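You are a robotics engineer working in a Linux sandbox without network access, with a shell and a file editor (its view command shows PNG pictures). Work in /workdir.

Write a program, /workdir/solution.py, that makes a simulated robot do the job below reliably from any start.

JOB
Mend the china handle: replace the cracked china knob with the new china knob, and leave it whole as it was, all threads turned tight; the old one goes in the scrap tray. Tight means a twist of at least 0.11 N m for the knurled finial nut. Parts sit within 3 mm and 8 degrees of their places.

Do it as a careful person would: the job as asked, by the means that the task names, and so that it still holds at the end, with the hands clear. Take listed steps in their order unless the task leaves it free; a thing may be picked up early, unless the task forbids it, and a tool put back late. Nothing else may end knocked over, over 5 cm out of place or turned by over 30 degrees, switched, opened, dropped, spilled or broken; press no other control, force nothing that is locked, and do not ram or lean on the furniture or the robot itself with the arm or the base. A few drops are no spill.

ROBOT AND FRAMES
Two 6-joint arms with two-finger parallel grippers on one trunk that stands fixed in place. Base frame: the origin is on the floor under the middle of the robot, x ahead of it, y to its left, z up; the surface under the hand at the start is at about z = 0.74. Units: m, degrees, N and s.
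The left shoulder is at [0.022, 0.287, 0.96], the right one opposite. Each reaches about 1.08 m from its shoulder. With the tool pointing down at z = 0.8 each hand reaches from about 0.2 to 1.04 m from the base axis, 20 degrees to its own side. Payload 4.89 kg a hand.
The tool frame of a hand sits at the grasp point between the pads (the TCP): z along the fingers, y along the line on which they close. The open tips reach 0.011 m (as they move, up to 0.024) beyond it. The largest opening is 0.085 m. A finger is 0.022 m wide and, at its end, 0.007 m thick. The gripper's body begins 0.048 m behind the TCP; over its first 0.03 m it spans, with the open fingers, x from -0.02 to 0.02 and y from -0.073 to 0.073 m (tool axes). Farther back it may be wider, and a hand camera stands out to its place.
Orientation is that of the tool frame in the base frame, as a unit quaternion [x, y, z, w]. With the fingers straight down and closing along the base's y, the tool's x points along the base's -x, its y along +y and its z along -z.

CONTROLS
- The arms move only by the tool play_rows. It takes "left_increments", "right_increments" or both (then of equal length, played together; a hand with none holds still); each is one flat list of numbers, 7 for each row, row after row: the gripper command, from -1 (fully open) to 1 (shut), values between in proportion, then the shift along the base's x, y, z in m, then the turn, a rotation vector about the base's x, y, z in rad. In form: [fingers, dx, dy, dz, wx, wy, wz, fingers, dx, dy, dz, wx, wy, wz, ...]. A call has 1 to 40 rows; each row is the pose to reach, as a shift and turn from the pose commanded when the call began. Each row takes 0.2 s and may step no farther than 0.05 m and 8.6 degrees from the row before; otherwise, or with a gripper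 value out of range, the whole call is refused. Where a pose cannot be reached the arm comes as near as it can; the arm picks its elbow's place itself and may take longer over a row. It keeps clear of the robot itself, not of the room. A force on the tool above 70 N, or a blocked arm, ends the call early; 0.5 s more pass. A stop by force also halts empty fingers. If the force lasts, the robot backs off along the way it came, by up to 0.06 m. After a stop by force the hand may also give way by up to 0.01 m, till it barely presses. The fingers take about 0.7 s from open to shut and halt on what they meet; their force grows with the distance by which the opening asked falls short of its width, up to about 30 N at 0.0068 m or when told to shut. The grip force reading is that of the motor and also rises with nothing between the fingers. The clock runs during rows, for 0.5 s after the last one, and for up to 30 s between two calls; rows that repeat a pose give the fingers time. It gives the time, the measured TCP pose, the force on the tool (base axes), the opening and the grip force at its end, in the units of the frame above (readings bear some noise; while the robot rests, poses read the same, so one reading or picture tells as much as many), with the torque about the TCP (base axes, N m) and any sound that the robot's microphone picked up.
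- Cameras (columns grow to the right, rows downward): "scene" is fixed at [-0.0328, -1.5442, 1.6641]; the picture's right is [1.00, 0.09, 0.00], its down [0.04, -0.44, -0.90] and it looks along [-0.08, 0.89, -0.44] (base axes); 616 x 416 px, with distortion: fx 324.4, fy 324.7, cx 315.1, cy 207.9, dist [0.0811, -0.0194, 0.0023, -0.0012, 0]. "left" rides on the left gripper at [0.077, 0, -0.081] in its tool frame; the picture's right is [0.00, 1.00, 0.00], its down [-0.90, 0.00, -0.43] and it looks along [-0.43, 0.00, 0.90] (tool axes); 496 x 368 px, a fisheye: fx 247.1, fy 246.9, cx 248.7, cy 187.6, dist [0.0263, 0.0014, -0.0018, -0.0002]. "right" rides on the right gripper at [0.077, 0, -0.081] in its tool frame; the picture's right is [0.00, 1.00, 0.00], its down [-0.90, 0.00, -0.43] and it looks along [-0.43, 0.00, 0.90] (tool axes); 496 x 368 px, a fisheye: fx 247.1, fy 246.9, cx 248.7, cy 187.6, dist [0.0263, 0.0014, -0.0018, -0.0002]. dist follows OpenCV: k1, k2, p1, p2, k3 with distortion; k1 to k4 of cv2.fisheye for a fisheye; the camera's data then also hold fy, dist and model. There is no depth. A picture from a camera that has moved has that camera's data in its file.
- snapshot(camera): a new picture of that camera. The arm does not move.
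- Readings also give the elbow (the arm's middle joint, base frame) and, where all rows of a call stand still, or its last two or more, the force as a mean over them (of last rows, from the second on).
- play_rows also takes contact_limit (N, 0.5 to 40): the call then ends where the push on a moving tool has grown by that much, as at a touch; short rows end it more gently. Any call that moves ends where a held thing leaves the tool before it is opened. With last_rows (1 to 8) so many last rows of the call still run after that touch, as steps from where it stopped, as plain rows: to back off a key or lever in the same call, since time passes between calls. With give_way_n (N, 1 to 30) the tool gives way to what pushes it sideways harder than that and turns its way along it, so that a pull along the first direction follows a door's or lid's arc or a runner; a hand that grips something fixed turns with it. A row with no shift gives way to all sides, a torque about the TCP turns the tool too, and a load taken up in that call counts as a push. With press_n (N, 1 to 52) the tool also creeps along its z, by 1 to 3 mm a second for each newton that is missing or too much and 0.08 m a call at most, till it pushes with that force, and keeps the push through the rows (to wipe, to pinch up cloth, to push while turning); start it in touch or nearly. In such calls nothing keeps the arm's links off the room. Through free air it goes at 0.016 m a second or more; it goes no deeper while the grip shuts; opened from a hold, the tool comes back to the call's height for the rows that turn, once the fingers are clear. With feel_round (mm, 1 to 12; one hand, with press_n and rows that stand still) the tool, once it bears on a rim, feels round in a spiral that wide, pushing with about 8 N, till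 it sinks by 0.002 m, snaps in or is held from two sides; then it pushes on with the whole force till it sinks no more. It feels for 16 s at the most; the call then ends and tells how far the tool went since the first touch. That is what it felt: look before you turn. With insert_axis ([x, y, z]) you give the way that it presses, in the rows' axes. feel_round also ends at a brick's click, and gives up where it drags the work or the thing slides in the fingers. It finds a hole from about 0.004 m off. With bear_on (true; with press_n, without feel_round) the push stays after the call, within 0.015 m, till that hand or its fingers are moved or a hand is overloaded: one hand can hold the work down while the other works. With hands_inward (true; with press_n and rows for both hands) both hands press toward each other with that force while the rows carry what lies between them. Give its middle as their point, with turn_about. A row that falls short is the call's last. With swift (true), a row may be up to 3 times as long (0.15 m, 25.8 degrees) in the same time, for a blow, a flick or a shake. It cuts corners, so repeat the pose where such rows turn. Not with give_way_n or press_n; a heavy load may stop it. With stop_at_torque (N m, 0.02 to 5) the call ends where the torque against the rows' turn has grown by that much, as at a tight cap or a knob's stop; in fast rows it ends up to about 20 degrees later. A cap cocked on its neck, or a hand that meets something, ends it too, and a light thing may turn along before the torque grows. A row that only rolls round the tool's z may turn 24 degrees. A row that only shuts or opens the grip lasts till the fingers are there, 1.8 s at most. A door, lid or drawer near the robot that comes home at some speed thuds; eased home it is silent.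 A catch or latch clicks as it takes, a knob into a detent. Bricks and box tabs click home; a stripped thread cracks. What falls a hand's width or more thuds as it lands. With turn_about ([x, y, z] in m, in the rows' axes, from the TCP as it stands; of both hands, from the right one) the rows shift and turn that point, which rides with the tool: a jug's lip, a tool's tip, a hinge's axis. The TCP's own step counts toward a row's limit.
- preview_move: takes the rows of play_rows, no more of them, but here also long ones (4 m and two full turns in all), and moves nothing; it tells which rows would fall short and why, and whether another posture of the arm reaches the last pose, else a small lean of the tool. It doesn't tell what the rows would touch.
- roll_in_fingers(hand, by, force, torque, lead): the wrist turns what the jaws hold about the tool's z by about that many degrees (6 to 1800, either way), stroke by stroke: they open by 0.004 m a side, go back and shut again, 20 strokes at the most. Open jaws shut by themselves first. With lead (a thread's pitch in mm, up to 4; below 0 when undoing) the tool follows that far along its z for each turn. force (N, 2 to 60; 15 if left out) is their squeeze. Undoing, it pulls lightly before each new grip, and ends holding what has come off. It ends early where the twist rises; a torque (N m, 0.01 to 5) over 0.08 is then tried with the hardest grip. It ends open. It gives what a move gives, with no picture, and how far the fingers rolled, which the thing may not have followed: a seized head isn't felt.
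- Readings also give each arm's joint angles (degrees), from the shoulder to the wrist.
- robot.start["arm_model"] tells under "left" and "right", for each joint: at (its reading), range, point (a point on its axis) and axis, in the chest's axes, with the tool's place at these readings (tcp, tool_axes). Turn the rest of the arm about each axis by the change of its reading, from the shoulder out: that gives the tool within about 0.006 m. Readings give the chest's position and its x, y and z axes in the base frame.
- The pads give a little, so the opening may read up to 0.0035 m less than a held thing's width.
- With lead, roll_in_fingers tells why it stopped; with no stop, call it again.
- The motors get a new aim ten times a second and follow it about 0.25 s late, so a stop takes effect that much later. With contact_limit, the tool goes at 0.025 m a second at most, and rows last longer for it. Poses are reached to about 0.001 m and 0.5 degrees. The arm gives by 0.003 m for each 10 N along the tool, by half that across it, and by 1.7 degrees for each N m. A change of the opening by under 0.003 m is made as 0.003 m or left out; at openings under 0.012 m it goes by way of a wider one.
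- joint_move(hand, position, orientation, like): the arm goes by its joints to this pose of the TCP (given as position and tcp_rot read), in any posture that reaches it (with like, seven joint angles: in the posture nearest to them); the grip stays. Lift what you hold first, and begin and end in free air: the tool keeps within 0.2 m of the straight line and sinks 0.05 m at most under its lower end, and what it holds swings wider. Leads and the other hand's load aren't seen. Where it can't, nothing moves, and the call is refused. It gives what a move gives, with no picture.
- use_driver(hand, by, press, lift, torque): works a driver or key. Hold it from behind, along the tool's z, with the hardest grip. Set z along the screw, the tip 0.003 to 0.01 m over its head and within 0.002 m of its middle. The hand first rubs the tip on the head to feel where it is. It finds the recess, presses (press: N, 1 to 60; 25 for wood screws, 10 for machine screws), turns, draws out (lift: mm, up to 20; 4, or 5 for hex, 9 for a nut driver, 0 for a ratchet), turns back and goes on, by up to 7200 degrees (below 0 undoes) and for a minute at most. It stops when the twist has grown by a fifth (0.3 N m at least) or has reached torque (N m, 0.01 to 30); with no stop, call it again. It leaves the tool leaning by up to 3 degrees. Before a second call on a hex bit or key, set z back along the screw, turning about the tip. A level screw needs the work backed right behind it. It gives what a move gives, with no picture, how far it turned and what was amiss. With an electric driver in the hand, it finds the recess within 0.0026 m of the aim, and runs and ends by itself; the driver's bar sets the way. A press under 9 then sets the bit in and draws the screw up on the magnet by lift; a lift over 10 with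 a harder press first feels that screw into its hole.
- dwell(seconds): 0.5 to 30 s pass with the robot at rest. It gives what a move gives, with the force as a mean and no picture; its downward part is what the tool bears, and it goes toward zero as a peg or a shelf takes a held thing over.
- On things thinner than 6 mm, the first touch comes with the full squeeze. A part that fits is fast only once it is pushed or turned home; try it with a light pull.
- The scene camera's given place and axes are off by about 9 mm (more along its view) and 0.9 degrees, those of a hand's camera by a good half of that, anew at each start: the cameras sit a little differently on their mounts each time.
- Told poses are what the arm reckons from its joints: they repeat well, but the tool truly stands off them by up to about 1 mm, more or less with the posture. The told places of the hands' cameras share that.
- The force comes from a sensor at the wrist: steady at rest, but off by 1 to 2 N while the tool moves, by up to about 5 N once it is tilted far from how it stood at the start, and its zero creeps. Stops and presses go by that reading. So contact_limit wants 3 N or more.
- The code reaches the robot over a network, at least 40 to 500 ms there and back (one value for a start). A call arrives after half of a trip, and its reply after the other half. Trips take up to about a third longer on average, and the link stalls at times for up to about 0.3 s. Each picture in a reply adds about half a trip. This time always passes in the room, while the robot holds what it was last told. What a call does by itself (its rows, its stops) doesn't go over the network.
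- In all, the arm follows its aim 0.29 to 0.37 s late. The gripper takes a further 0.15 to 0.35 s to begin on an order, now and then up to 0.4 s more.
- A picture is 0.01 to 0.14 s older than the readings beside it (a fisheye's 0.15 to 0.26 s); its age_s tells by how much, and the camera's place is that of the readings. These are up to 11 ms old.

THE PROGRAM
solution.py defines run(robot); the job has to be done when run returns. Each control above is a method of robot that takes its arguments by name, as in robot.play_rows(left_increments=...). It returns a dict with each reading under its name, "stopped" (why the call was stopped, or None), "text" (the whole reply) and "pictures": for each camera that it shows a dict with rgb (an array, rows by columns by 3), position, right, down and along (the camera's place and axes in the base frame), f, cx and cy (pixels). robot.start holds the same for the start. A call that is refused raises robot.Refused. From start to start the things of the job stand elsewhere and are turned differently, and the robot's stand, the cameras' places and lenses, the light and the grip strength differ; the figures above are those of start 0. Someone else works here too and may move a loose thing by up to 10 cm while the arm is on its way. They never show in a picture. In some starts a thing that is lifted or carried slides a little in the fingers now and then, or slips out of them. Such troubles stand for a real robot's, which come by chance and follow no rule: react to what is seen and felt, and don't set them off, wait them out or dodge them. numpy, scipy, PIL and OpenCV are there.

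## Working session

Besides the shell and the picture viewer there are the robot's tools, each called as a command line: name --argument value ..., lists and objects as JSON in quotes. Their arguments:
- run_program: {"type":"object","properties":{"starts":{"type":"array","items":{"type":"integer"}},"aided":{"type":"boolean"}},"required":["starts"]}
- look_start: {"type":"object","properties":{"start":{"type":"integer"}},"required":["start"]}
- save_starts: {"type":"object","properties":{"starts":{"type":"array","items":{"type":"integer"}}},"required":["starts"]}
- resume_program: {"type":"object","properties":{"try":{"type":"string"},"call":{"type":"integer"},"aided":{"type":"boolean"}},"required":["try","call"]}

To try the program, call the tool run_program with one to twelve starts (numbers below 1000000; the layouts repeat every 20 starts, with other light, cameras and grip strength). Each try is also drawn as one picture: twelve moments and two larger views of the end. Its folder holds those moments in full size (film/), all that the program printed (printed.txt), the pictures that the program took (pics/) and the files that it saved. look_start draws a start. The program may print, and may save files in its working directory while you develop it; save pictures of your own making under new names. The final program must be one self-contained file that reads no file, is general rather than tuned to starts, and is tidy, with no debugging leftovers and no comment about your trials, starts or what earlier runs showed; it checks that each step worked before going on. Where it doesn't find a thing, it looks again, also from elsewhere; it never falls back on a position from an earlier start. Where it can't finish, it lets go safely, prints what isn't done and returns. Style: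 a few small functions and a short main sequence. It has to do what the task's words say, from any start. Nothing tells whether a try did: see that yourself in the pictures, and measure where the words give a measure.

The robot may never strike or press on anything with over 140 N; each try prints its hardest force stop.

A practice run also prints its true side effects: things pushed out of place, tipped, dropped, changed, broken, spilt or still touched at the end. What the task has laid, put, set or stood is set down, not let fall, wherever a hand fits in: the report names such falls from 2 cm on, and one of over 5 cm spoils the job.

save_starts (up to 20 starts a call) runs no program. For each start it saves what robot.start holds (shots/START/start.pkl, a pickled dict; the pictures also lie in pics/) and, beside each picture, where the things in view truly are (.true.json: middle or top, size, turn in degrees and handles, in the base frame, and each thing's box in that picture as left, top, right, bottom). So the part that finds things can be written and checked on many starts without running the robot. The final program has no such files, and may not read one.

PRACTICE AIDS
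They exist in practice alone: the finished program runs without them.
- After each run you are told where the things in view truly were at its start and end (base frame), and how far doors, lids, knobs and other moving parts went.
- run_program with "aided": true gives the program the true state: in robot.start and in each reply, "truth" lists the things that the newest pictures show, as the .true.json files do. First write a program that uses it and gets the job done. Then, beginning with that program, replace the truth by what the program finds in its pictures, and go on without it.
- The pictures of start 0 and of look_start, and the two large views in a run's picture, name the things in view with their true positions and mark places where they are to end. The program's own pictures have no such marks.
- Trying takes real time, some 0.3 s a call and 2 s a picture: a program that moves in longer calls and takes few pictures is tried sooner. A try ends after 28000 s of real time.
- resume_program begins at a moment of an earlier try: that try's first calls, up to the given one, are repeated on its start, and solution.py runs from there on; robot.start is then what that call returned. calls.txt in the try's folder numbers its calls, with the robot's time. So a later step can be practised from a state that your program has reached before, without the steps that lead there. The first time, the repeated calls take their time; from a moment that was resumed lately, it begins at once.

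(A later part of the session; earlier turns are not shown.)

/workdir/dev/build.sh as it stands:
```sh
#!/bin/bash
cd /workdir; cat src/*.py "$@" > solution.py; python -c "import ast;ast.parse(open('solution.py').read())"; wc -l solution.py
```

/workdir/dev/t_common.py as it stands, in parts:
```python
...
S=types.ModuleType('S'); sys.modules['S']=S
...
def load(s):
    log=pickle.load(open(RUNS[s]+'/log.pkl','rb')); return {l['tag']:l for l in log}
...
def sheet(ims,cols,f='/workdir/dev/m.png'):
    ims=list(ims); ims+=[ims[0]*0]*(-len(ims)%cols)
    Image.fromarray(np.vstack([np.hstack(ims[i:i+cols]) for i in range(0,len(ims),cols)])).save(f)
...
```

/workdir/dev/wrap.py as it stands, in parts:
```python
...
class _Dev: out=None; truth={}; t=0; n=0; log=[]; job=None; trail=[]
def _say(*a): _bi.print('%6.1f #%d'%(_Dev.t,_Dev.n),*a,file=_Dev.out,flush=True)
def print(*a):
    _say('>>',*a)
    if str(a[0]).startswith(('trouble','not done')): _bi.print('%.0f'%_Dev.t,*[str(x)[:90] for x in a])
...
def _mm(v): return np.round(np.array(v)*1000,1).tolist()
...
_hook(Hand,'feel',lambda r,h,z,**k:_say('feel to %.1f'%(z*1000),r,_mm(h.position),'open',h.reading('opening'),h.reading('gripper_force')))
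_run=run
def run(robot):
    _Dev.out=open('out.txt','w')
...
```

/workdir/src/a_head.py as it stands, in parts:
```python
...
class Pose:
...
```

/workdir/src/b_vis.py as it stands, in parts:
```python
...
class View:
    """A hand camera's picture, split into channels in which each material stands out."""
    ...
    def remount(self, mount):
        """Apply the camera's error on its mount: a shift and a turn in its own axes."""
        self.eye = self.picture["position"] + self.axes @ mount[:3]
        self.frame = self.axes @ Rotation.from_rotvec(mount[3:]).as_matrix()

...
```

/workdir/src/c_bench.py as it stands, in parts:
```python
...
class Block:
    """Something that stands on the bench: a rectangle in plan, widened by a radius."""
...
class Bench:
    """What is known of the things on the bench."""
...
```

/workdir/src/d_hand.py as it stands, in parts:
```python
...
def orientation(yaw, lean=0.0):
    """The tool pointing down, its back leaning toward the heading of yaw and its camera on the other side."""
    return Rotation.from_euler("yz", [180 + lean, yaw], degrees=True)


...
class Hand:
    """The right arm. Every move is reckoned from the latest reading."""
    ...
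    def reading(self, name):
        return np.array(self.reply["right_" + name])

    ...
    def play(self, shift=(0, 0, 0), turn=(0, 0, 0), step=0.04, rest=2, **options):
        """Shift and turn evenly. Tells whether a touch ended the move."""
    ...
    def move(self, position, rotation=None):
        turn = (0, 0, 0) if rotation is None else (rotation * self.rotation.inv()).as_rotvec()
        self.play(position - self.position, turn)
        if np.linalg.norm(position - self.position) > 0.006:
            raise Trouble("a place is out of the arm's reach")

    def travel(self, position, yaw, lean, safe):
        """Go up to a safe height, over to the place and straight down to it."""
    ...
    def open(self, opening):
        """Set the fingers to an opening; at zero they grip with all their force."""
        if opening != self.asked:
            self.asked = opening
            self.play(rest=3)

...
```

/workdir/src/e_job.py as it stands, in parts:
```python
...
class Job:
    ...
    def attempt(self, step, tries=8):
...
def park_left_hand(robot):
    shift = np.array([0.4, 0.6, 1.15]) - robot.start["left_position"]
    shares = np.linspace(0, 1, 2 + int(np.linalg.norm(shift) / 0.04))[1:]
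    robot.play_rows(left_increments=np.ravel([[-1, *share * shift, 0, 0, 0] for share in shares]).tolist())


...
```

run_program --starts '[1,19,9,8,2,20]' --aided true

```text
start 1: the program ran to its end; ended at 53 s after 36 calls; force stops 0; side effects: none; picture: runs/018_start1/film.png
truly, at the start (base frame, m): china knob middle [0.603, -0.001, 0.756], turned 152.0 degrees; brass collar middle [0.71, 0.18, 0.888], turned -90.0 degrees; knurled finial nut middle [0.71, 0.18, 0.901], turned -90.0 degrees; cracked china knob middle [0.71, 0.18, 0.87], turned -90.0 degrees; scrap tray top [0.722, 0.038, 0.753], turned -175.0 degrees; painted drawer middle [0.71, 0.235, 0.829], turned -90.0 degrees
truly, at the end (base frame, m): china knob middle [0.603, -0.001, 0.756], turned 152.0 degrees; brass collar middle [0.71, 0.18, 0.888], turned -90.0 degrees; knurled finial nut middle [0.71, 0.18, 0.901], turned -90.0 degrees; cracked china knob middle [0.71, 0.18, 0.87], turned -90.0 degrees; scrap tray top [0.722, 0.038, 0.753], turned -175.0 degrees; painted drawer middle [0.71, 0.235, 0.829], turned -90.0 degrees; scrap tray middle [0.722, 0.038, 0.76], turned -175.0 degrees; drawer work board middle [0.73, 0.2, 0.759], turned -90.0 degrees; drawer knob leaflet middle [0.981, 0.228, 0.873], turned -95.0 degrees
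10 trouble: a place is out of the arm's reach
16 trouble: a place is out of the arm's reach
22 trouble: a place is out of the arm's reach
27 trouble: a place is out of the arm's reach
33 trouble: a place is out of the arm's reach
39 trouble: a place is out of the arm's reach
45 trouble: a place is out of the arm's reach
50 trouble: a place is out of the arm's reach
53 not done: find the cracked knob
53 not done: take off the nut
53 not done: take off the collar
53 not done: lay the cracked knob in the scrap tray
53 not done: fit the new knob
53 not done: fit the collar
53 not done: screw the nut on
53 not done: turn the nut tight

start 19: the program ran to its end; ended at 689 s after 225 calls; force stops 0; side effects: none; picture: runs/018_start19/film.png
truly, at the start (base frame, m): china knob middle [0.542, -0.068, 0.759], turned -97.0 degrees; brass collar middle [0.66, 0.08, 0.888], turned -90.0 degrees; knurled finial nut middle [0.66, 0.08, 0.901], turned -90.0 degrees; cracked china knob middle [0.66, 0.08, 0.87], turned -90.0 degrees; scrap tray top [0.705, -0.074, 0.753], turned 71.0 degrees; painted drawer middle [0.66, 0.135, 0.829], turned -90.0 degrees; scrap tray middle [0.705, -0.074, 0.76], turned 71.0 degrees; drawer work board middle [0.68, 0.1, 0.759], turned -90.0 degrees
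truly, at the end (base frame, m): china knob middle [0.542, -0.068, 0.759], turned -97.0 degrees; brass collar middle [0.505, 0.099, 0.744], turned -72.0 degrees; knurled finial nut middle [0.683, 0.134, 0.863], turned -18.0 degrees; cracked china knob middle [0.635, 0.14, 0.869], turned 157.0 degrees; scrap tray top [0.705, -0.074, 0.753], turned 71.0 degrees; painted drawer middle [0.66, 0.135, 0.829], turned -90.0 degrees; drawer work board middle [0.68, 0.1, 0.759], turned -90.0 degrees; scrap tray middle [0.705, -0.074, 0.76], turned 71.0 degrees
312 trouble: a place is out of the arm's reach
363 trouble: a place is out of the arm's reach
414 trouble: a place is out of the arm's reach
458 trouble: stopped in row 6 (right hand): the held thing left the tool; the commanded pose is now the
507 trouble: a place is out of the arm's reach
558 trouble: a place is out of the arm's reach
609 trouble: a place is out of the arm's reach
660 trouble: a place is out of the arm's reach
688 not done: take off the collar
688 not done: lay the cracked knob in the scrap tray
688 not done: fit the new knob
688 not done: fit the collar
688 not done: screw the nut on
688 not done: turn the nut tight

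start 9: the program ran to its end; ended at 480 s after 155 calls; force stops 0; side effects: none; picture: runs/018_start9/film.png
truly, at the start (base frame, m): china knob middle [0.704, 0.073, 0.762], turned 23.0 degrees; brass collar middle [0.61, 0.08, 0.888], turned -90.0 degrees; knurled finial nut middle [0.61, 0.08, 0.901], turned -90.0 degrees; cracked china knob middle [0.61, 0.08, 0.87], turned -90.0 degrees; scrap tray top [0.68, -0.1, 0.753], turned -90.0 degrees; painted drawer middle [0.61, 0.135, 0.829], turned -90.0 degrees; scrap tray middle [0.68, -0.1, 0.76], turned -90.0 degrees; drawer work board middle [0.63, 0.1, 0.759], turned -90.0 degrees; drawer knob leaflet middle [0.889, 0.151, 0.873], turned -96.0 degrees
truly, at the end (base frame, m): china knob middle [0.704, 0.073, 0.762], turned 23.0 degrees; brass collar middle [0.584, 0.134, 0.865], turned -172.0 degrees; knurled finial nut middle [0.634, 0.135, 0.863], turned -16.0 degrees; cracked china knob middle [0.606, 0.149, 0.867], turned 97.0 degrees; scrap tray top [0.68, -0.1, 0.753], turned -90.0 degrees; painted drawer middle [0.61, 0.136, 0.829], turned -90.0 degrees; drawer work board middle [0.63, 0.1, 0.759], turned -90.0 degrees; drawer knob leaflet middle [0.889, 0.151, 0.873], turned -96.0 degrees; scrap tray middle [0.68, -0.1, 0.76], turned -90.0 degrees
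316 trouble: the cracked knob is not where it was
340 trouble: a place is out of the arm's reach
354 trouble: there is no room for the hand
378 trouble: there is no room for the hand
402 trouble: there is no room for the hand
426 trouble: there is no room for the hand
450 trouble: there is no room for the hand
473 trouble: there is no room for the hand
480 not done: lay the cracked knob in the scrap tray
480 not done: fit the new knob
480 not done: fit the collar
480 not done: screw the nut on
480 not done: turn the nut tight

start 8: the program ran to its end; ended at 819 s after 236 calls; force stops 0; side effects: none; picture: runs/018_start8/film.png
truly, at the start (base frame, m): china knob middle [0.672, -0.064, 0.762], turned -5.0 degrees; brass collar middle [0.71, 0.03, 0.888], turned -90.0 degrees; knurled finial nut middle [0.71, 0.03, 0.901], turned -90.0 degrees; cracked china knob middle [0.71, 0.03, 0.87], turned -90.0 degrees; scrap tray top [0.688, -0.175, 0.753], turned -33.0 degrees; painted drawer middle [0.71, 0.085, 0.829], turned -90.0 degrees; drawer work board middle [0.73, 0.05, 0.759], turned -90.0 degrees
truly, at the end (base frame, m): china knob middle [0.709, 0.03, 0.87], turned -78.0 degrees; brass collar middle [0.709, 0.03, 0.888], turned -91.0 degrees; knurled finial nut middle [0.709, 0.03, 0.901], turned 55.0 degrees; cracked china knob middle [0.687, -0.174, 0.766], turned 15.0 degrees; scrap tray top [0.688, -0.175, 0.753], turned -33.0 degrees; painted drawer middle [0.71, 0.085, 0.829], turned -90.0 degrees; drawer work board middle [0.73, 0.05, 0.759], turned -90.0 degrees; scrap tray middle [0.688, -0.175, 0.76], turned -33.0 degrees; drawer knob leaflet middle [0.985, -0.024, 0.873], turned -87.0 degrees

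start 2: the program ran to its end; ended at 842 s after 246 calls; force stops 0; side effects: none; picture: runs/018_start2/film.png
truly, at the start (base frame, m): china knob middle [0.627, -0.081, 0.762], turned 60.0 degrees; brass collar middle [0.66, 0.08, 0.888], turned -90.0 degrees; knurled finial nut middle [0.66, 0.08, 0.901], turned -90.0 degrees; cracked china knob middle [0.66, 0.08, 0.87], turned -90.0 degrees; scrap tray top [0.73, -0.1, 0.753], turned -90.0 degrees; painted drawer middle [0.66, 0.135, 0.829], turned -90.0 degrees; scrap tray middle [0.73, -0.1, 0.76], turned -90.0 degrees; drawer work board middle [0.68, 0.1, 0.759], turned -90.0 degrees
truly, at the end (base frame, m): china knob middle [0.66, 0.08, 0.87], turned 60.0 degrees; brass collar middle [0.66, 0.08, 0.888], turned 92.0 degrees; knurled finial nut middle [0.66, 0.08, 0.901], turned -125.0 degrees; cracked china knob middle [0.73, -0.099, 0.766], turned -137.0 degrees; scrap tray top [0.73, -0.1, 0.753], turned -90.0 degrees; painted drawer middle [0.66, 0.135, 0.829], turned -90.0 degrees; drawer work board middle [0.68, 0.1, 0.759], turned -90.0 degrees; scrap tray middle [0.73, -0.1, 0.76], turned -90.0 degrees; drawer knob leaflet middle [0.946, 0.162, 0.873], turned -88.0 degrees
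259 trouble: stopped in row 3 (right hand): the held thing left the tool; the commanded pose is now the

start 20: the program ran to its end; ended at 780 s after 242 calls; force stops 0; side effects: none; picture: runs/018_start20/film.png
truly, at the start (base frame, m): china knob middle [0.54, -0.149, 0.762], turned 58.0 degrees; brass collar middle [0.61, -0.02, 0.888], turned -90.0 degrees; knurled finial nut middle [0.61, -0.02, 0.901], turned -90.0 degrees; cracked china knob middle [0.61, -0.02, 0.87], turned -90.0 degrees; scrap tray top [0.544, -0.25, 0.753], turned 86.0 degrees; scrap tray middle [0.544, -0.25, 0.76], turned 86.0 degrees; painted drawer middle [0.61, 0.035, 0.829], turned -90.0 degrees
truly, at the end (base frame, m): china knob middle [0.61, -0.019, 0.87], turned -12.0 degrees; brass collar middle [0.61, -0.02, 0.888], turned 85.0 degrees; knurled finial nut middle [0.61, -0.019, 0.901], turned -124.0 degrees; cracked china knob middle [0.545, -0.248, 0.766], turned -45.0 degrees; scrap tray top [0.544, -0.25, 0.753], turned 86.0 degrees; painted drawer middle [0.61, 0.036, 0.829], turned -90.0 degrees; drawer work board middle [0.63, 0.0, 0.759], turned -90.0 degrees; drawer knob leaflet middle [0.903, -0.017, 0.873], turned -84.0 degrees; scrap tray middle [0.544, -0.25, 0.76], turned 86.0 degrees
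```

```bash
cd /workdir; cut -c1-260 runs/018_start1/out.txt | head -5; tail -n +4 runs/018_start1/calls.txt | head -8 | cut -c1-200; echo; grep -n -A26 "done: take off the nut" runs/018_start19/out.txt | cut -c1-230; echo; grep -A14 "done: take off the collar" runs/018_start9/out.txt | cut -c1-230; grep '>> \[' runs/018*/out.txt
```

```text
  10.4 #6 >> trouble: a place is out of the arm's reach
  16.0 #10 >> trouble: a place is out of the arm's reach
  21.6 #14 >> trouble: a place is out of the arm's reach
  27.2 #18 >> trouble: a place is out of the arm's reach
  32.9 #22 >> trouble: a place is out of the arm's reach
4 8.2 s play_rows
5 8.4 s snapshot
6 10.4 s play_rows
7 11.8 s play_rows
8 13.9 s play_rows
9 14.1 s snapshot
10 16.0 s play_rows
11 17.4 s play_rows

16: 283.4 #48 >> done: take off the nut
17- 284.9 #50 choose [658.9, 80.3, 909.3] yaw 0 lean 0 open 0.037 cost 1.19
18- 292.8 #54 fit [11] collar at [658.8, 80.1, 887.8] tilt 0 head 82 score 0.97 ERR [-1.2, 0.1, -0.2] true tilt 0 moved [-0.1, -0.2, -0.0]
19- 299.5 #56 feel to 909.3 False [659.1, 79.2, 909.1] open 0.0372 0.1
20- 304.9 #58 feel to 933.8 False [659.1, 79.3, 933.1] open 0.0229 32.0
21- 306.4 #60 choose [636.1, 135.4, 879.1] yaw -90 lean 0 open 0.035 cost 1.00
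22- 312.5 #62 >> trouble: a place is out of the arm's reach
23- 317.4 #63 feel to 963.8 False [635.5, 135.8, 956.6] open 0.0229 31.4
24- 317.4 #64 choose [503.9, 99.3, 765.1] yaw 0 lean 0 open 0.035 cost 0.01
25- 334.0 #69 feel to 753.1 True [504.3, 100.0, 764.3] open 0.0229 31.4
26- 340.3 #73 choose [504.3, 100.1, 765.3] yaw 0 lean 0 open 0.037 cost 0.80
27- 346.3 #77 fit [12] collar at [504.4, 100.8, 743.8] tilt 0 head -21 score 0.90 ERR [-0.6, 0.8, -0.2] true tilt 0 moved [0.1, 0.7, -0.0]
28- 352.7 #79 feel to 765.3 False [504.2, 100.4, 764.9] open 0.0376 0.1
29- 357.2 #82 choose [636.1, 135.4, 879.1] yaw -90 lean 0 open 0.035 cost 1.00
30- 363.1 #84 >> trouble: a place is out of the arm's reach
31- 368.1 #85 feel to 963.8 False [636.0, 135.2, 956.5] open 0.0231 31.9
32- 368.1 #86 choose [503.9, 99.3, 765.1] yaw 0 lean 0 open 0.035 cost 0.01
33- 384.7 #91 feel to 753.1 True [503.3, 99.7, 764.4] open 0.0229 31.4
34- 390.8 #95 choose [503.3, 99.7, 765.3] yaw 0 lean 0 open 0.037 cost 0.80
35- 396.8 #99 fit [13] collar at [503.0, 99.1, 743.8] tilt 0 head 3 score 0.90 ERR [-1.0, 0.1, -0.2] true tilt 0 moved [-0.3, -0.6, -0.0]
36- 403.5 #101 feel to 765.3 False [502.8, 99.4, 764.7] open 0.0357 0.1
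37- 408.0 #104 choose [636.1, 135.4, 879.1] yaw -90 lean 0 open 0.035 cost 1.00
38- 414.0 #106 >> trouble: a place is out of the arm's reach
39- 419.0 #107 feel to 963.8 False [636.2, 135.9, 955.2] open 0.0221 32.2
40- 419.0 #108 choose [503.9, 99.3, 765.1] yaw 0 lean 0 open 0.035 cost 0.01
41- 435.2 #113 feel to 753.1 True [504.5, 99.0, 764.3] open 0.0221 31.5
42- 441.3 #117 choose [504.5, 99.0, 765.3] yaw 0 lean 0 open 0.037 cost 0.80

 304.2 #66 >> done: take off the collar
 305.6 #68 choose [610.4, 79.8, 890.2] yaw 45 lean 0 open 0.053 cost 0.17
 315.6 #73 fit [12] cracked knob at [610.1, 82.1, 873.6] tilt 0 head 141 score 0.14 ERR [4.1, -66.9, 2.6] true tilt 180 moved [-0.3, 2.3, 0.0]
 315.6 #73 >> trouble: the cracked knob is not where it was
 319.5 #76 tray [680.0, -100.0, 770.1] [0.68, -0.1, 0.76]
 333.1 #84 best [14, 15] cracked knob at [610.4, 81.9, 875.4] tilt 0 head 96 score 0.21 ERR [4.4, -67.1, 4.4] true tilt 180
 340.0 #88 >> trouble: a place is out of the arm's reach
 344.2 #91 tray [680.4, -100.2, 770.1] [0.68, -0.1, 0.76]
 354.1 #98 best [19, 20] cracked knob at [607.1, 148.8, 861.1] tilt 179 head 96 score 0.80 ERR [1.1, -0.3, -1.9] true tilt 180
 354.1 #98 >> trouble: there is no room for the hand
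 362.9 #101 tray [680.2, -99.8, 770.1] [0.68, -0.1, 0.76]
 377.9 #109 best [22, 23] cracked knob at [606.9, 148.3, 861.1] tilt 179 head 95 score 0.77 ERR [0.9, -0.8, -1.9] true tilt 180
 377.9 #109 >> trouble: there is no room for the hand
 386.8 #112 tray [680.4, -100.2, 770.1] [0.68, -0.1, 0.76]
 402.0 #120 best [25, 26] cracked knob at [607.2, 148.6, 861.6] tilt 179 head 87 score 0.79 ERR [1.2, -0.5, -1.4] true tilt 180
runs/018_start2/out.txt: 835.3 #242 >> [0.05 0.03 0.01 0.11 0.18 0.15]
runs/018_start20/out.txt: 773.6 #238 >> [0.05 0.03 0.06 0.14 0.15 0.12 0.1  0.11 0.08 0.05 0.02 0.02 0.09 0.18]
runs/018_start8/out.txt: 811.6 #232 >> [0.06 0.02 0.05 0.12 0.16 0.14 0.1  0.09 0.1  0.08 0.04 0.   0.07 0.15]
```

```bash
cd /workdir/dev; cat > lg.py <<'E'
from t_common import *
def logof(run): return pickle.load(open('/workdir/runs/%s/log.pkl'%run,'rb'))
def lview(l):
    v=S.View(l['pic'],l['cast'],l['fingers']); v.remount(l['mount']); return v
PARTS={p.name:p for p in (S.NUT,S.COLLAR,S.OLD_KNOB,S.NEW_KNOB)}
def lbench(l):
    d=pickle.loads(l['bench']); b=S.Bench(S.Block(**d['front']),S.Block(**d['board'])); b.tray=d['tray'] and S.Block(**d['tray']); b.stud=d['stud']; b.other_stud=d['other']
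    b.poses={PARTS[k]:S.Pose(**v) for k,v in d['poses'].items()}; return b
if __name__=='__main__':
    L=logof(sys.argv[1]); idx=[int(a) for a in sys.argv[2:]]
    sheet([L[i]['pic']['rgb'] for i in idx],min(3,len(idx)))
E
python lg.py 018_start9 11 12 19; python - <<'E'
from lg import *
L=logof('018_start9')
for i in (11,12): print(L[i]['t'],[(k[:9],v['centre'],v['tilt']) for k,v in L[i]['truth'].items() if 'draw' not in k and 'tray' not in k])
E
cd ..; python - <<'E'
f='dev/wrap.py'; t=open(f).read()
t=t.replace("_run=run\n","""_mv=Hand.move
def _move(h,p,R=None):
    p0=h.position; t0=_Dev.t
    try: _mv(h,p,R)
    finally:
        if np.linalg.norm(p-h.position)>0.002: _say('short',_mm(p0),'->',_mm(p),'err',_mm(h.position-p),'dt %.1f'%(_Dev.t-t0),h.reading('joint angles').tolist(),h.reading('ft_force').tolist(),h.reply['text'][-150:] if 'short' in h.reply['text'] else '')
Hand.move=_move
_run=run
""")
open(f,'w').write(t)
E
cat > dev/sc_a.py <<'E'
def scenario(robot):
    job=Job(robot); park_left_hand(robot); job.attempt(job.survey,tries=2)
E
dev/build.sh dev/wrap.py dev/sc_a.py
```

```text
281.0 [('china kno', [0.704, 0.073, 0.762], 0), ('brass col', [0.61, 0.081, 0.888], 0), ('knurled f', [0.634, 0.135, 0.863], 0), ('cracked c', [0.61, 0.081, 0.87], 0)]
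315.6 [('china kno', [0.704, 0.073, 0.762], 0), ('brass col', [0.584, 0.134, 0.865], 54), ('knurled f', [0.634, 0.135, 0.863], 0), ('cracked c', [0.606, 0.149, 0.867], 180)]
1123 solution.py
```

View /workdir/dev/m.png

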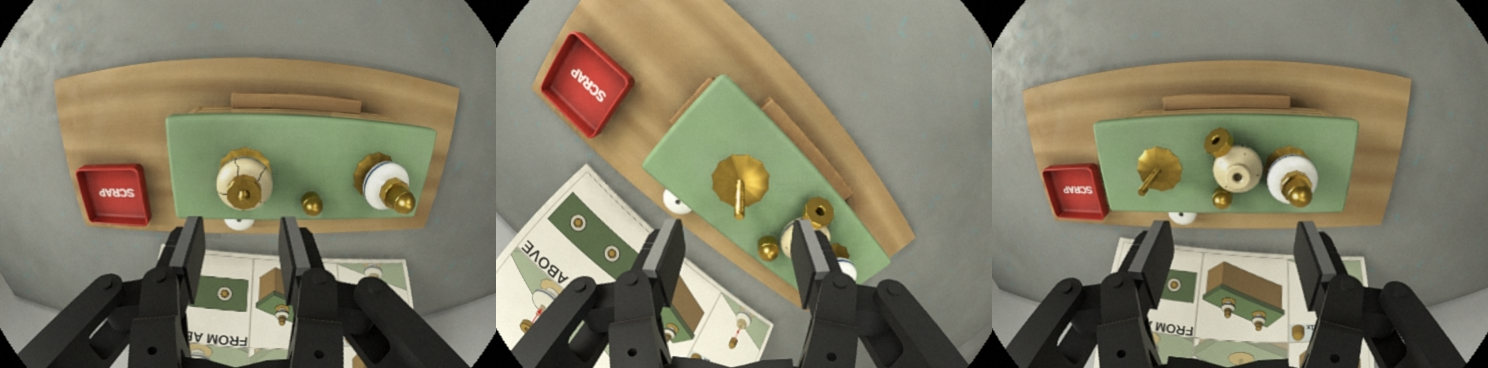

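run_program --starts '[1]' --aided true

```text
start 1: the program ran to its end; ended at 16 s after 10 calls; force stops 0; side effects: none; picture: runs/019_start1/film.png
truly, at the start (base frame, m): china knob middle [0.603, -0.001, 0.756], turned 152.0 degrees; brass collar middle [0.71, 0.18, 0.888], turned -90.0 degrees; knurled finial nut middle [0.71, 0.18, 0.901], turned -90.0 degrees; cracked china knob middle [0.71, 0.18, 0.87], turned -90.0 degrees; scrap tray top [0.722, 0.038, 0.753], turned -175.0 degrees; painted drawer middle [0.71, 0.235, 0.829], turned -90.0 degrees
truly, at the end (base frame, m): china knob middle [0.603, -0.001, 0.756], turned 152.0 degrees; brass collar middle [0.71, 0.18, 0.888], turned -90.0 degrees; knurled finial nut middle [0.71, 0.18, 0.901], turned -90.0 degrees; cracked china knob middle [0.71, 0.18, 0.87], turned -90.0 degrees; scrap tray top [0.722, 0.038, 0.753], turned -175.0 degrees; painted drawer middle [0.71, 0.235, 0.829], turned -90.0 degrees; scrap tray middle [0.722, 0.038, 0.76], turned -175.0 degrees; drawer work board middle [0.73, 0.2, 0.759], turned -90.0 degrees; drawer knob leaflet middle [0.981, 0.228, 0.873], turned -95.0 degrees
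10 trouble: a place is out of the arm's reach
16 trouble: a place is out of the arm's reach
```

```bash
cd /workdir; cut -c1-330 runs/019_start1/out.txt
```

```text
  10.5 #6 short [600.2, 50.2, 1139.9] -> [725.6, 192.0, 1094.0] err [-50.9, -57.3, 17.7] dt 2.3 [32.8, 60.7, 0.0, 1.2, 62.0, 90.2, 32.7] [-0.8, -0.4, -0.5] a turn about the tool's z of: [140.0, -200.0]
chest position: [0.0001, 0.0001, 0.9601]
chest axes: [[1.0, 0.0, 0.0], [0.0, 1.0, 0.0], [0.0, 0.0, 1.0]]
  10.5 #6 >> trouble: a place is out of the arm's reach
  16.3 #10 short [600.2, 49.2, 1139.5] -> [725.2, 192.3, 1094.0] err [-51.4, -57.1, 17.9] dt 2.1 [32.9, 58.7, 0.0, 5.2, 64.3, 90.2, 32.8] [-0.5, -0.9, 0.2] about the tool's z of: [140.0, -200.0]
chest position: [0.0001, 0.0001, 0.9601]
chest axes: [[1.0, 0.0001, 0.0], [-0.0001, 1.0, 0.0], [0.0, 0.0, 1.0]]
  16.3 #10 >> trouble: a place is out of the arm's reach
```

```bash
cd /workdir; grep -A7 "done: take off the nut" runs/018_start9/out.txt | cut -c1-200; python - <<'E'
import pickle,numpy as np
s=pickle.load(open('shots/0/start.pkl','rb')); m=s['arm_model']['right']; print(m)
E
cat > dev/sc_a.py <<'E'
def scenario(robot):
    job=Job(robot); park_left_hand(robot); h=job.hand; h.open(0.022)
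    def st(tag): _say(tag,_mm(h.position),h.reading('joint angles').tolist(),h.reading('ft_force').tolist(),h.reply['text'].count('short'))
    for rep in range(2):
      for yaw in (-90,90):
        try:
            h.travel(np.array([.659,.079,.964]),0,0,.964); st('a')
            h.travel(np.array([.636,.135,.964]),yaw,0,.964); st('b'); h.play(); st('b2')
            h.move(np.array([.636,.135,.904]),orientation(yaw)); st('c'); h.play(); st('c2')
        except Trouble as t:
            st('T'); _say(h.reply['text'][:900] if rep==0 else ''); h.play(); st('T2'); h.play(); st('T3')
E
dev/build.sh dev/wrap.py dev/sc_a.py
```

```text
 272.7 #48 >> done: take off the nut
 274.0 #50 choose [610.4, 79.8, 908.6] yaw 0 lean 0 open 0.037 cost 1.19
 281.0 #54 fit [11] collar at [609.8, 80.7, 887.1] tilt 0 head -5 score 0.97 ERR [-0.2, -0.3, -0.9] true tilt 0 moved [-0.6, 0.9, -0.0]
 286.7 #56 feel to 908.6 False [609.1, 81.0, 908.7] open 0.0376 0.0
 291.5 #58 feel to 933.1 False [609.7, 80.5, 932.7] open 0.0228 31.2
 292.9 #60 choose [587.8, 135.0, 878.4] yaw -90 lean 0 open 0.035 cost 0.99
 299.4 #63 feel to 866.4 True [588.0, 135.6, 904.4] open 0.0228 31.7
 300.8 #64 feel to 866.4 True [588.0, 135.6, 904.4] open 0.0228 31.8
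{'at': [-11.29, 0.54, 0.0, 99.26, 99.97, 90.15, -11.4], 'range': [[-170.0, 170.0], [-95.0, 112.0], [0.0, 0.0], [2.0, 164.0], [-66.0, 273.0], [-170.0, 170.0], [-175.0, 175.0]], 'point': [[0.06, -0.42, 0.0], [0.087, -0.2847, 0.0], [0.087, -0.2847, 0.0], [0.0653, -0.4139, 0.425], [0.4441, -0.4895, 0.3583], [0.469, -0.365, 0.3583], [0.5673, -0.3849, 0.2586]], 'axis': [[0.0, 0.0, 1.0], [0.1958, 0.9807, 0.0], [0.0, 0.0, 0.0], [0.1958, 0.9807, 0.0], [-0.1958, -0.9807, 0.0], [-0.9806, 0.1958, -0.0029], [0.0024, -0.0032, -1.0]], 'slides': [False, False, False, False, False, False, False], 'tcp': [0.5676, -0.3853, 0.1165], 'tool_axes': [[-1.0, -0.002, -0.0024], [-0.002, 1.0, -0.0032], [0.0024, -0.0032, -1.0]]}
1132 solution.py
```

run_program --starts '[19]' --aided true

```text
start 19: the program ran to its end; ended at 60 s after 25 calls; force stops 0; side effects: none; picture: runs/020_start19/film.png
truly, at the start (base frame, m): china knob middle [0.542, -0.068, 0.759], turned -97.0 degrees; brass collar middle [0.66, 0.08, 0.888], turned -90.0 degrees; knurled finial nut middle [0.66, 0.08, 0.901], turned -90.0 degrees; cracked china knob middle [0.66, 0.08, 0.87], turned -90.0 degrees; scrap tray top [0.705, -0.074, 0.753], turned 71.0 degrees; painted drawer middle [0.66, 0.135, 0.829], turned -90.0 degrees; scrap tray middle [0.705, -0.074, 0.76], turned 71.0 degrees; drawer work board middle [0.68, 0.1, 0.759], turned -90.0 degrees
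truly, at the end (base frame, m): china knob middle [0.542, -0.068, 0.759], turned -97.0 degrees; brass collar middle [0.66, 0.08, 0.888], turned -90.0 degrees; knurled finial nut middle [0.66, 0.08, 0.901], turned -90.0 degrees; cracked china knob middle [0.66, 0.08, 0.87], turned -90.0 degrees; scrap tray top [0.705, -0.074, 0.753], turned 71.0 degrees; painted drawer middle [0.66, 0.135, 0.829], turned -90.0 degrees; drawer work board middle [0.68, 0.1, 0.759], turned -90.0 degrees; scrap tray middle [0.705, -0.074, 0.76], turned 71.0 degrees; drawer knob leaflet middle [0.947, 0.047, 0.873], turned -96.0 degrees
```

```bash
cd /workdir; cut -c1-330 runs/020_start19/out.txt
```

```text
   8.5 #3 a [658.5, 79.3, 963.9] [29.9, 41.6, 0.0, 58.9, 100.5, 90.0, 29.8] [0.0, 0.0, -0.3] 0
  12.2 #4 b [636.4, 134.4, 964.0] [34.2, 44.9, 0.0, 53.1, 98.1, 89.9, 124.3] [0.2, -0.6, -0.3] 0
  13.7 #5 b2 [636.5, 134.3, 964.0] [34.2, 44.9, 0.0, 53.1, 98.1, 89.9, 124.3] [0.3, -0.6, -0.2] 0
  15.5 #6 c [635.9, 135.0, 903.7] [34.3, 46.9, 0.0, 58.5, 105.5, 89.9, 124.3] [0.1, 0.1, 0.1] 0
  17.0 #7 c2 [635.9, 135.0, 903.9] [34.3, 46.9, 0.0, 58.5, 105.5, 89.9, 124.3] [0.2, 0.1, 0.2] 0
  22.6 #9 a [659.4, 78.8, 964.2] [29.9, 41.7, 0.0, 58.8, 100.6, 90.0, 29.8] [0.0, -0.1, -0.2] 0
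  26.4 #10 b [636.0, 135.8, 964.1] [34.3, 44.9, 0.0, 53.3, 98.4, 89.9, -55.8] [-0.2, -0.4, -0.1] 0
  27.9 #11 b2 [636.1, 135.8, 964.1] [34.3, 44.9, 0.0, 53.3, 98.4, 89.9, -55.7] [0.0, -0.5, -0.2] 0
  29.7 #12 c [635.2, 134.7, 903.9] [34.3, 46.7, 0.0, 59.0, 106.0, 89.9, -55.7] [0.2, -0.3, -0.3] 0
  31.3 #13 c2 [635.2, 134.7, 904.0] [34.3, 46.7, 0.0, 59.0, 106.0, 89.9, -55.8] [0.3, -0.3, -0.2] 0
  36.8 #15 a [659.4, 78.5, 964.2] [29.8, 41.7, 0.0, 58.7, 100.2, 89.7, 29.6] [-0.1, -0.1, -0.1] 0
  40.5 #16 b [636.1, 135.3, 964.1] [34.3, 45.3, 0.0, 52.4, 97.3, 89.8, 124.5] [0.1, -0.4, -0.4] 0
  42.1 #17 b2 [636.1, 135.2, 964.1] [34.3, 45.3, 0.0, 52.4, 97.3, 89.8, 124.5] [0.1, -0.3, -0.5] 0
  43.8 #18 c [636.1, 135.6, 904.0] [34.4, 47.0, 0.0, 58.4, 105.5, 90.1, 124.6] [-0.2, -0.2, -0.1] 0
  45.4 #19 c2 [636.1, 135.6, 904.1] [34.4, 47.0, 0.0, 58.4, 105.5, 90.1, 124.6] [-0.2, -0.2, 0.0] 0
  51.0 #21 a [659.3, 78.8, 964.4] [29.9, 41.6, 0.0, 58.9, 100.6, 89.9, 29.6] [-0.2, 0.0, -0.2] 0
  54.8 #22 b [636.1, 135.4, 964.0] [34.3, 45.1, 0.0, 52.8, 97.8, 90.0, -55.5] [0.2, -0.1, -0.2] 0
  56.3 #23 b2 [636.2, 135.4, 964.1] [34.3, 45.1, 0.0, 52.8, 97.8, 90.0, -55.5] [0.2, -0.3, -0.1] 0
  58.1 #24 c [635.4, 134.6, 903.9] [34.3, 46.9, 0.0, 58.6, 105.4, 90.0, -55.5] [-0.1, -0.2, -0.1] 0
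  59.7 #25 c2 [635.4, 134.5, 904.1] [34.3, 46.9, 0.0, 58.6, 105.4, 90.0, -55.5] [-0.1, -0.3, 0.1] 0
```

```bash
cd /workdir; grep -B4 -A7 "left the tool" runs/018_start2/out.txt | cut -c1-170; grep -B4 -A5 "left the tool" runs/018_start19/out.txt | cut -c1-170; grep -A6 "done: lay" runs/018_start20/out.txt | cut -c1-170; grep -h "feel to 86[56].* open 0.0 " runs/018*/out.txt;  python - <<'E'
import pickle,numpy as np
for i in (0,1,5,13):
    s=pickle.load(open('shots/%d/start.pkl'%i,'rb')); print(s['left_position'],s['right_position'],s['left_joint angles'],s['chest position'])
m=s['arm_model']['left']; print(m['point'],m['axis'])
E
```

```text
 133.1 #37 roll -900 -900.0 None [0.6595, 0.0795, 0.9202] 0.0264
 196.0 #38 roll -900 -720.0 None [0.6607, 0.0809, 0.9222] 0.0256
 256.4 #39 roll -900 -720.0 it has come off its thread and is still held [0.6602, 0.081, 0.9298] 0.016
 258.2 #40 feel to 936.5 True [660.1, 81.1, 940.3] open 0.0 17.1
 259.1 #41 >> trouble: stopped in row 3 (right hand): the held thing left the tool; the commanded pose is now the measured one
 280.1 #50 best [11, 12] nut at [659.8, 80.2, 904.1] tilt 0 head -148 score 0.89 ERR [-0.2, 0.2, -0.9] true tilt 0
 280.1 #51 choose [659.8, 80.2, 925.7] yaw 0 lean 0 open 0.031 cost 0.28
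 284.8 #54 fit [13] nut at [658.5, 80.4, 906.3] tilt 0 head -154 score 0.97 ERR [-1.5, 0.4, 1.3] true tilt 0 moved [-1.3, 0.1, -0.0]
 290.6 #56 feel to 925.7 False [658.5, 81.1, 926.1] open 0.0312 0.0
 324.0 #58 roll -900 -361.0 it has come off its thread and is still held [0.6612, 0.0807, 0.9314] 0.0163
 325.6 #59 feel to 936.5 False [661.2, 80.9, 936.9] open 0.0163 27.3
 326.9 #61 choose [683.0, 134.8, 879.7] yaw 90 lean 0 open 0.029 cost 0.48
 435.2 #113 feel to 753.1 True [504.5, 99.0, 764.3] open 0.0221 31.5
 441.3 #117 choose [504.5, 99.0, 765.3] yaw 0 lean 0 open 0.037 cost 0.80
 447.2 #121 fit [14] collar at [505.0, 99.0, 743.8] tilt 0 head -9 score 0.92 ERR [-1.0, -0.0, -0.2] true tilt 0 moved [0.5, -0.0, -0.0]
 453.8 #123 feel to 765.3 False [505.1, 99.0, 765.9] open 0.038 0.0
 458.2 #125 >> trouble: stopped in row 6 (right hand): the held thing left the tool; the commanded pose is now the measured one
 480.3 #135 best [15, 16] collar at [510.0, 71.1, 744.1] tilt 0 head 6 score 0.68 ERR [-1.0, 0.1, 0.1] true tilt 0
 480.3 #136 choose [510.0, 71.1, 765.1] yaw 0 lean 0 open 0.037 cost 0.94
 489.6 #141 fit [17] collar at [510.3, 71.3, 743.6] tilt 0 head 6 score 0.93 ERR [-0.7, 0.3, -0.4] true tilt 0 moved [0.3, 0.2, -0.0]
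 496.3 #143 feel to 765.1 False [510.0, 71.1, 765.1] open 0.0367 0.0
 501.0 #146 choose [636.1, 135.4, 879.1] yaw 90 lean 0 open 0.035 cost 1.00
 369.9 #98 >> done: lay the cracked knob in the scrap tray
 386.8 #106 best [17, 18] new knob at [540.6, -149.0, 766.8] tilt 0 head 133 score 0.72 ERR [0.6, 0.0, 0.8] true tilt 0
 386.8 #107 choose [540.6, -149.0, 783.1] yaw 75 lean 0 open 0.053 cost 0.18
 396.8 #112 fit [19] new knob at [540.6, -148.8, 766.6] tilt 0 head -168 score 0.76 ERR [0.6, 0.2, 0.6] true tilt 0 moved [0.0, 0.1, -0.0]
 402.6 #114 feel to 783.1 False [540.5, -149.3, 782.7] open 0.0536 0.0
 414.8 #119 feel to 929.1 True [610.6, -15.8, 933.7] open 0.0389 21.9
 419.8 #122 feel to 928.7 True [610.8, -20.2, 931.6] open 0.0389 22.0
  53.0 #25 feel to 866.9 True [659.1, 135.1, 878.0] open 0.0 25.6
  46.6 #25 feel to 866.5 True [660.1, 134.7, 877.8] open 0.0 21.9
  46.9 #25 feel to 866.6 True [610.4, 34.3, 878.4] open 0.0 12.1
  44.8 #25 feel to 865.5 True [610.9, 134.9, 877.4] open 0.0 25.7
[0.5426, 0.1411, 1.1455] [0.5679, -0.3851, 1.0764] [16.1, 6.6, 0.0, 82.6, 89.3, 90.0, 16.1] [-0.0, 0.0, 0.96]
[0.6348, 0.4962, 1.1113] [0.5406, -0.1476, 1.1483] [-20.9, 10.0, 0.0, 83.7, 93.6, 90.0, -21.1] [0.0001, 0.0001, 0.9601]
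[0.5541, 0.3281, 1.0892] [0.5771, -0.2696, 1.0669] [-4.9, -0.5, 0.0, 98.4, 97.9, 90.0, -5.0] [0.0001, 0.0001, 0.96]
[0.5042, 0.2446, 1.152] [0.6133, -0.2148, 1.0873] [5.3, -4.5, 0.0, 93.0, 88.5, 90.0, 5.2] [0.0001, -0.0, 0.96]
[[0.06, 0.42, 0.0], [0.0474, 0.2826, 0.0], [0.0474, 0.2826, 0.0], [0.026, 0.4161, 0.4237], [0.4162, 0.3802, 0.4342], [0.4046, 0.2538, 0.4342], [0.5041, 0.2446, 0.3342]] [[0.0, 0.0, -1.0], [0.0915, 0.9958, 0.0], [0.0, 0.0, 0.0], [0.0915, 0.9958, 0.0], [-0.0915, -0.9958, 0.0], [0.9958, -0.0915, 0.0], [0.0, 0.0004, 1.0]]
```

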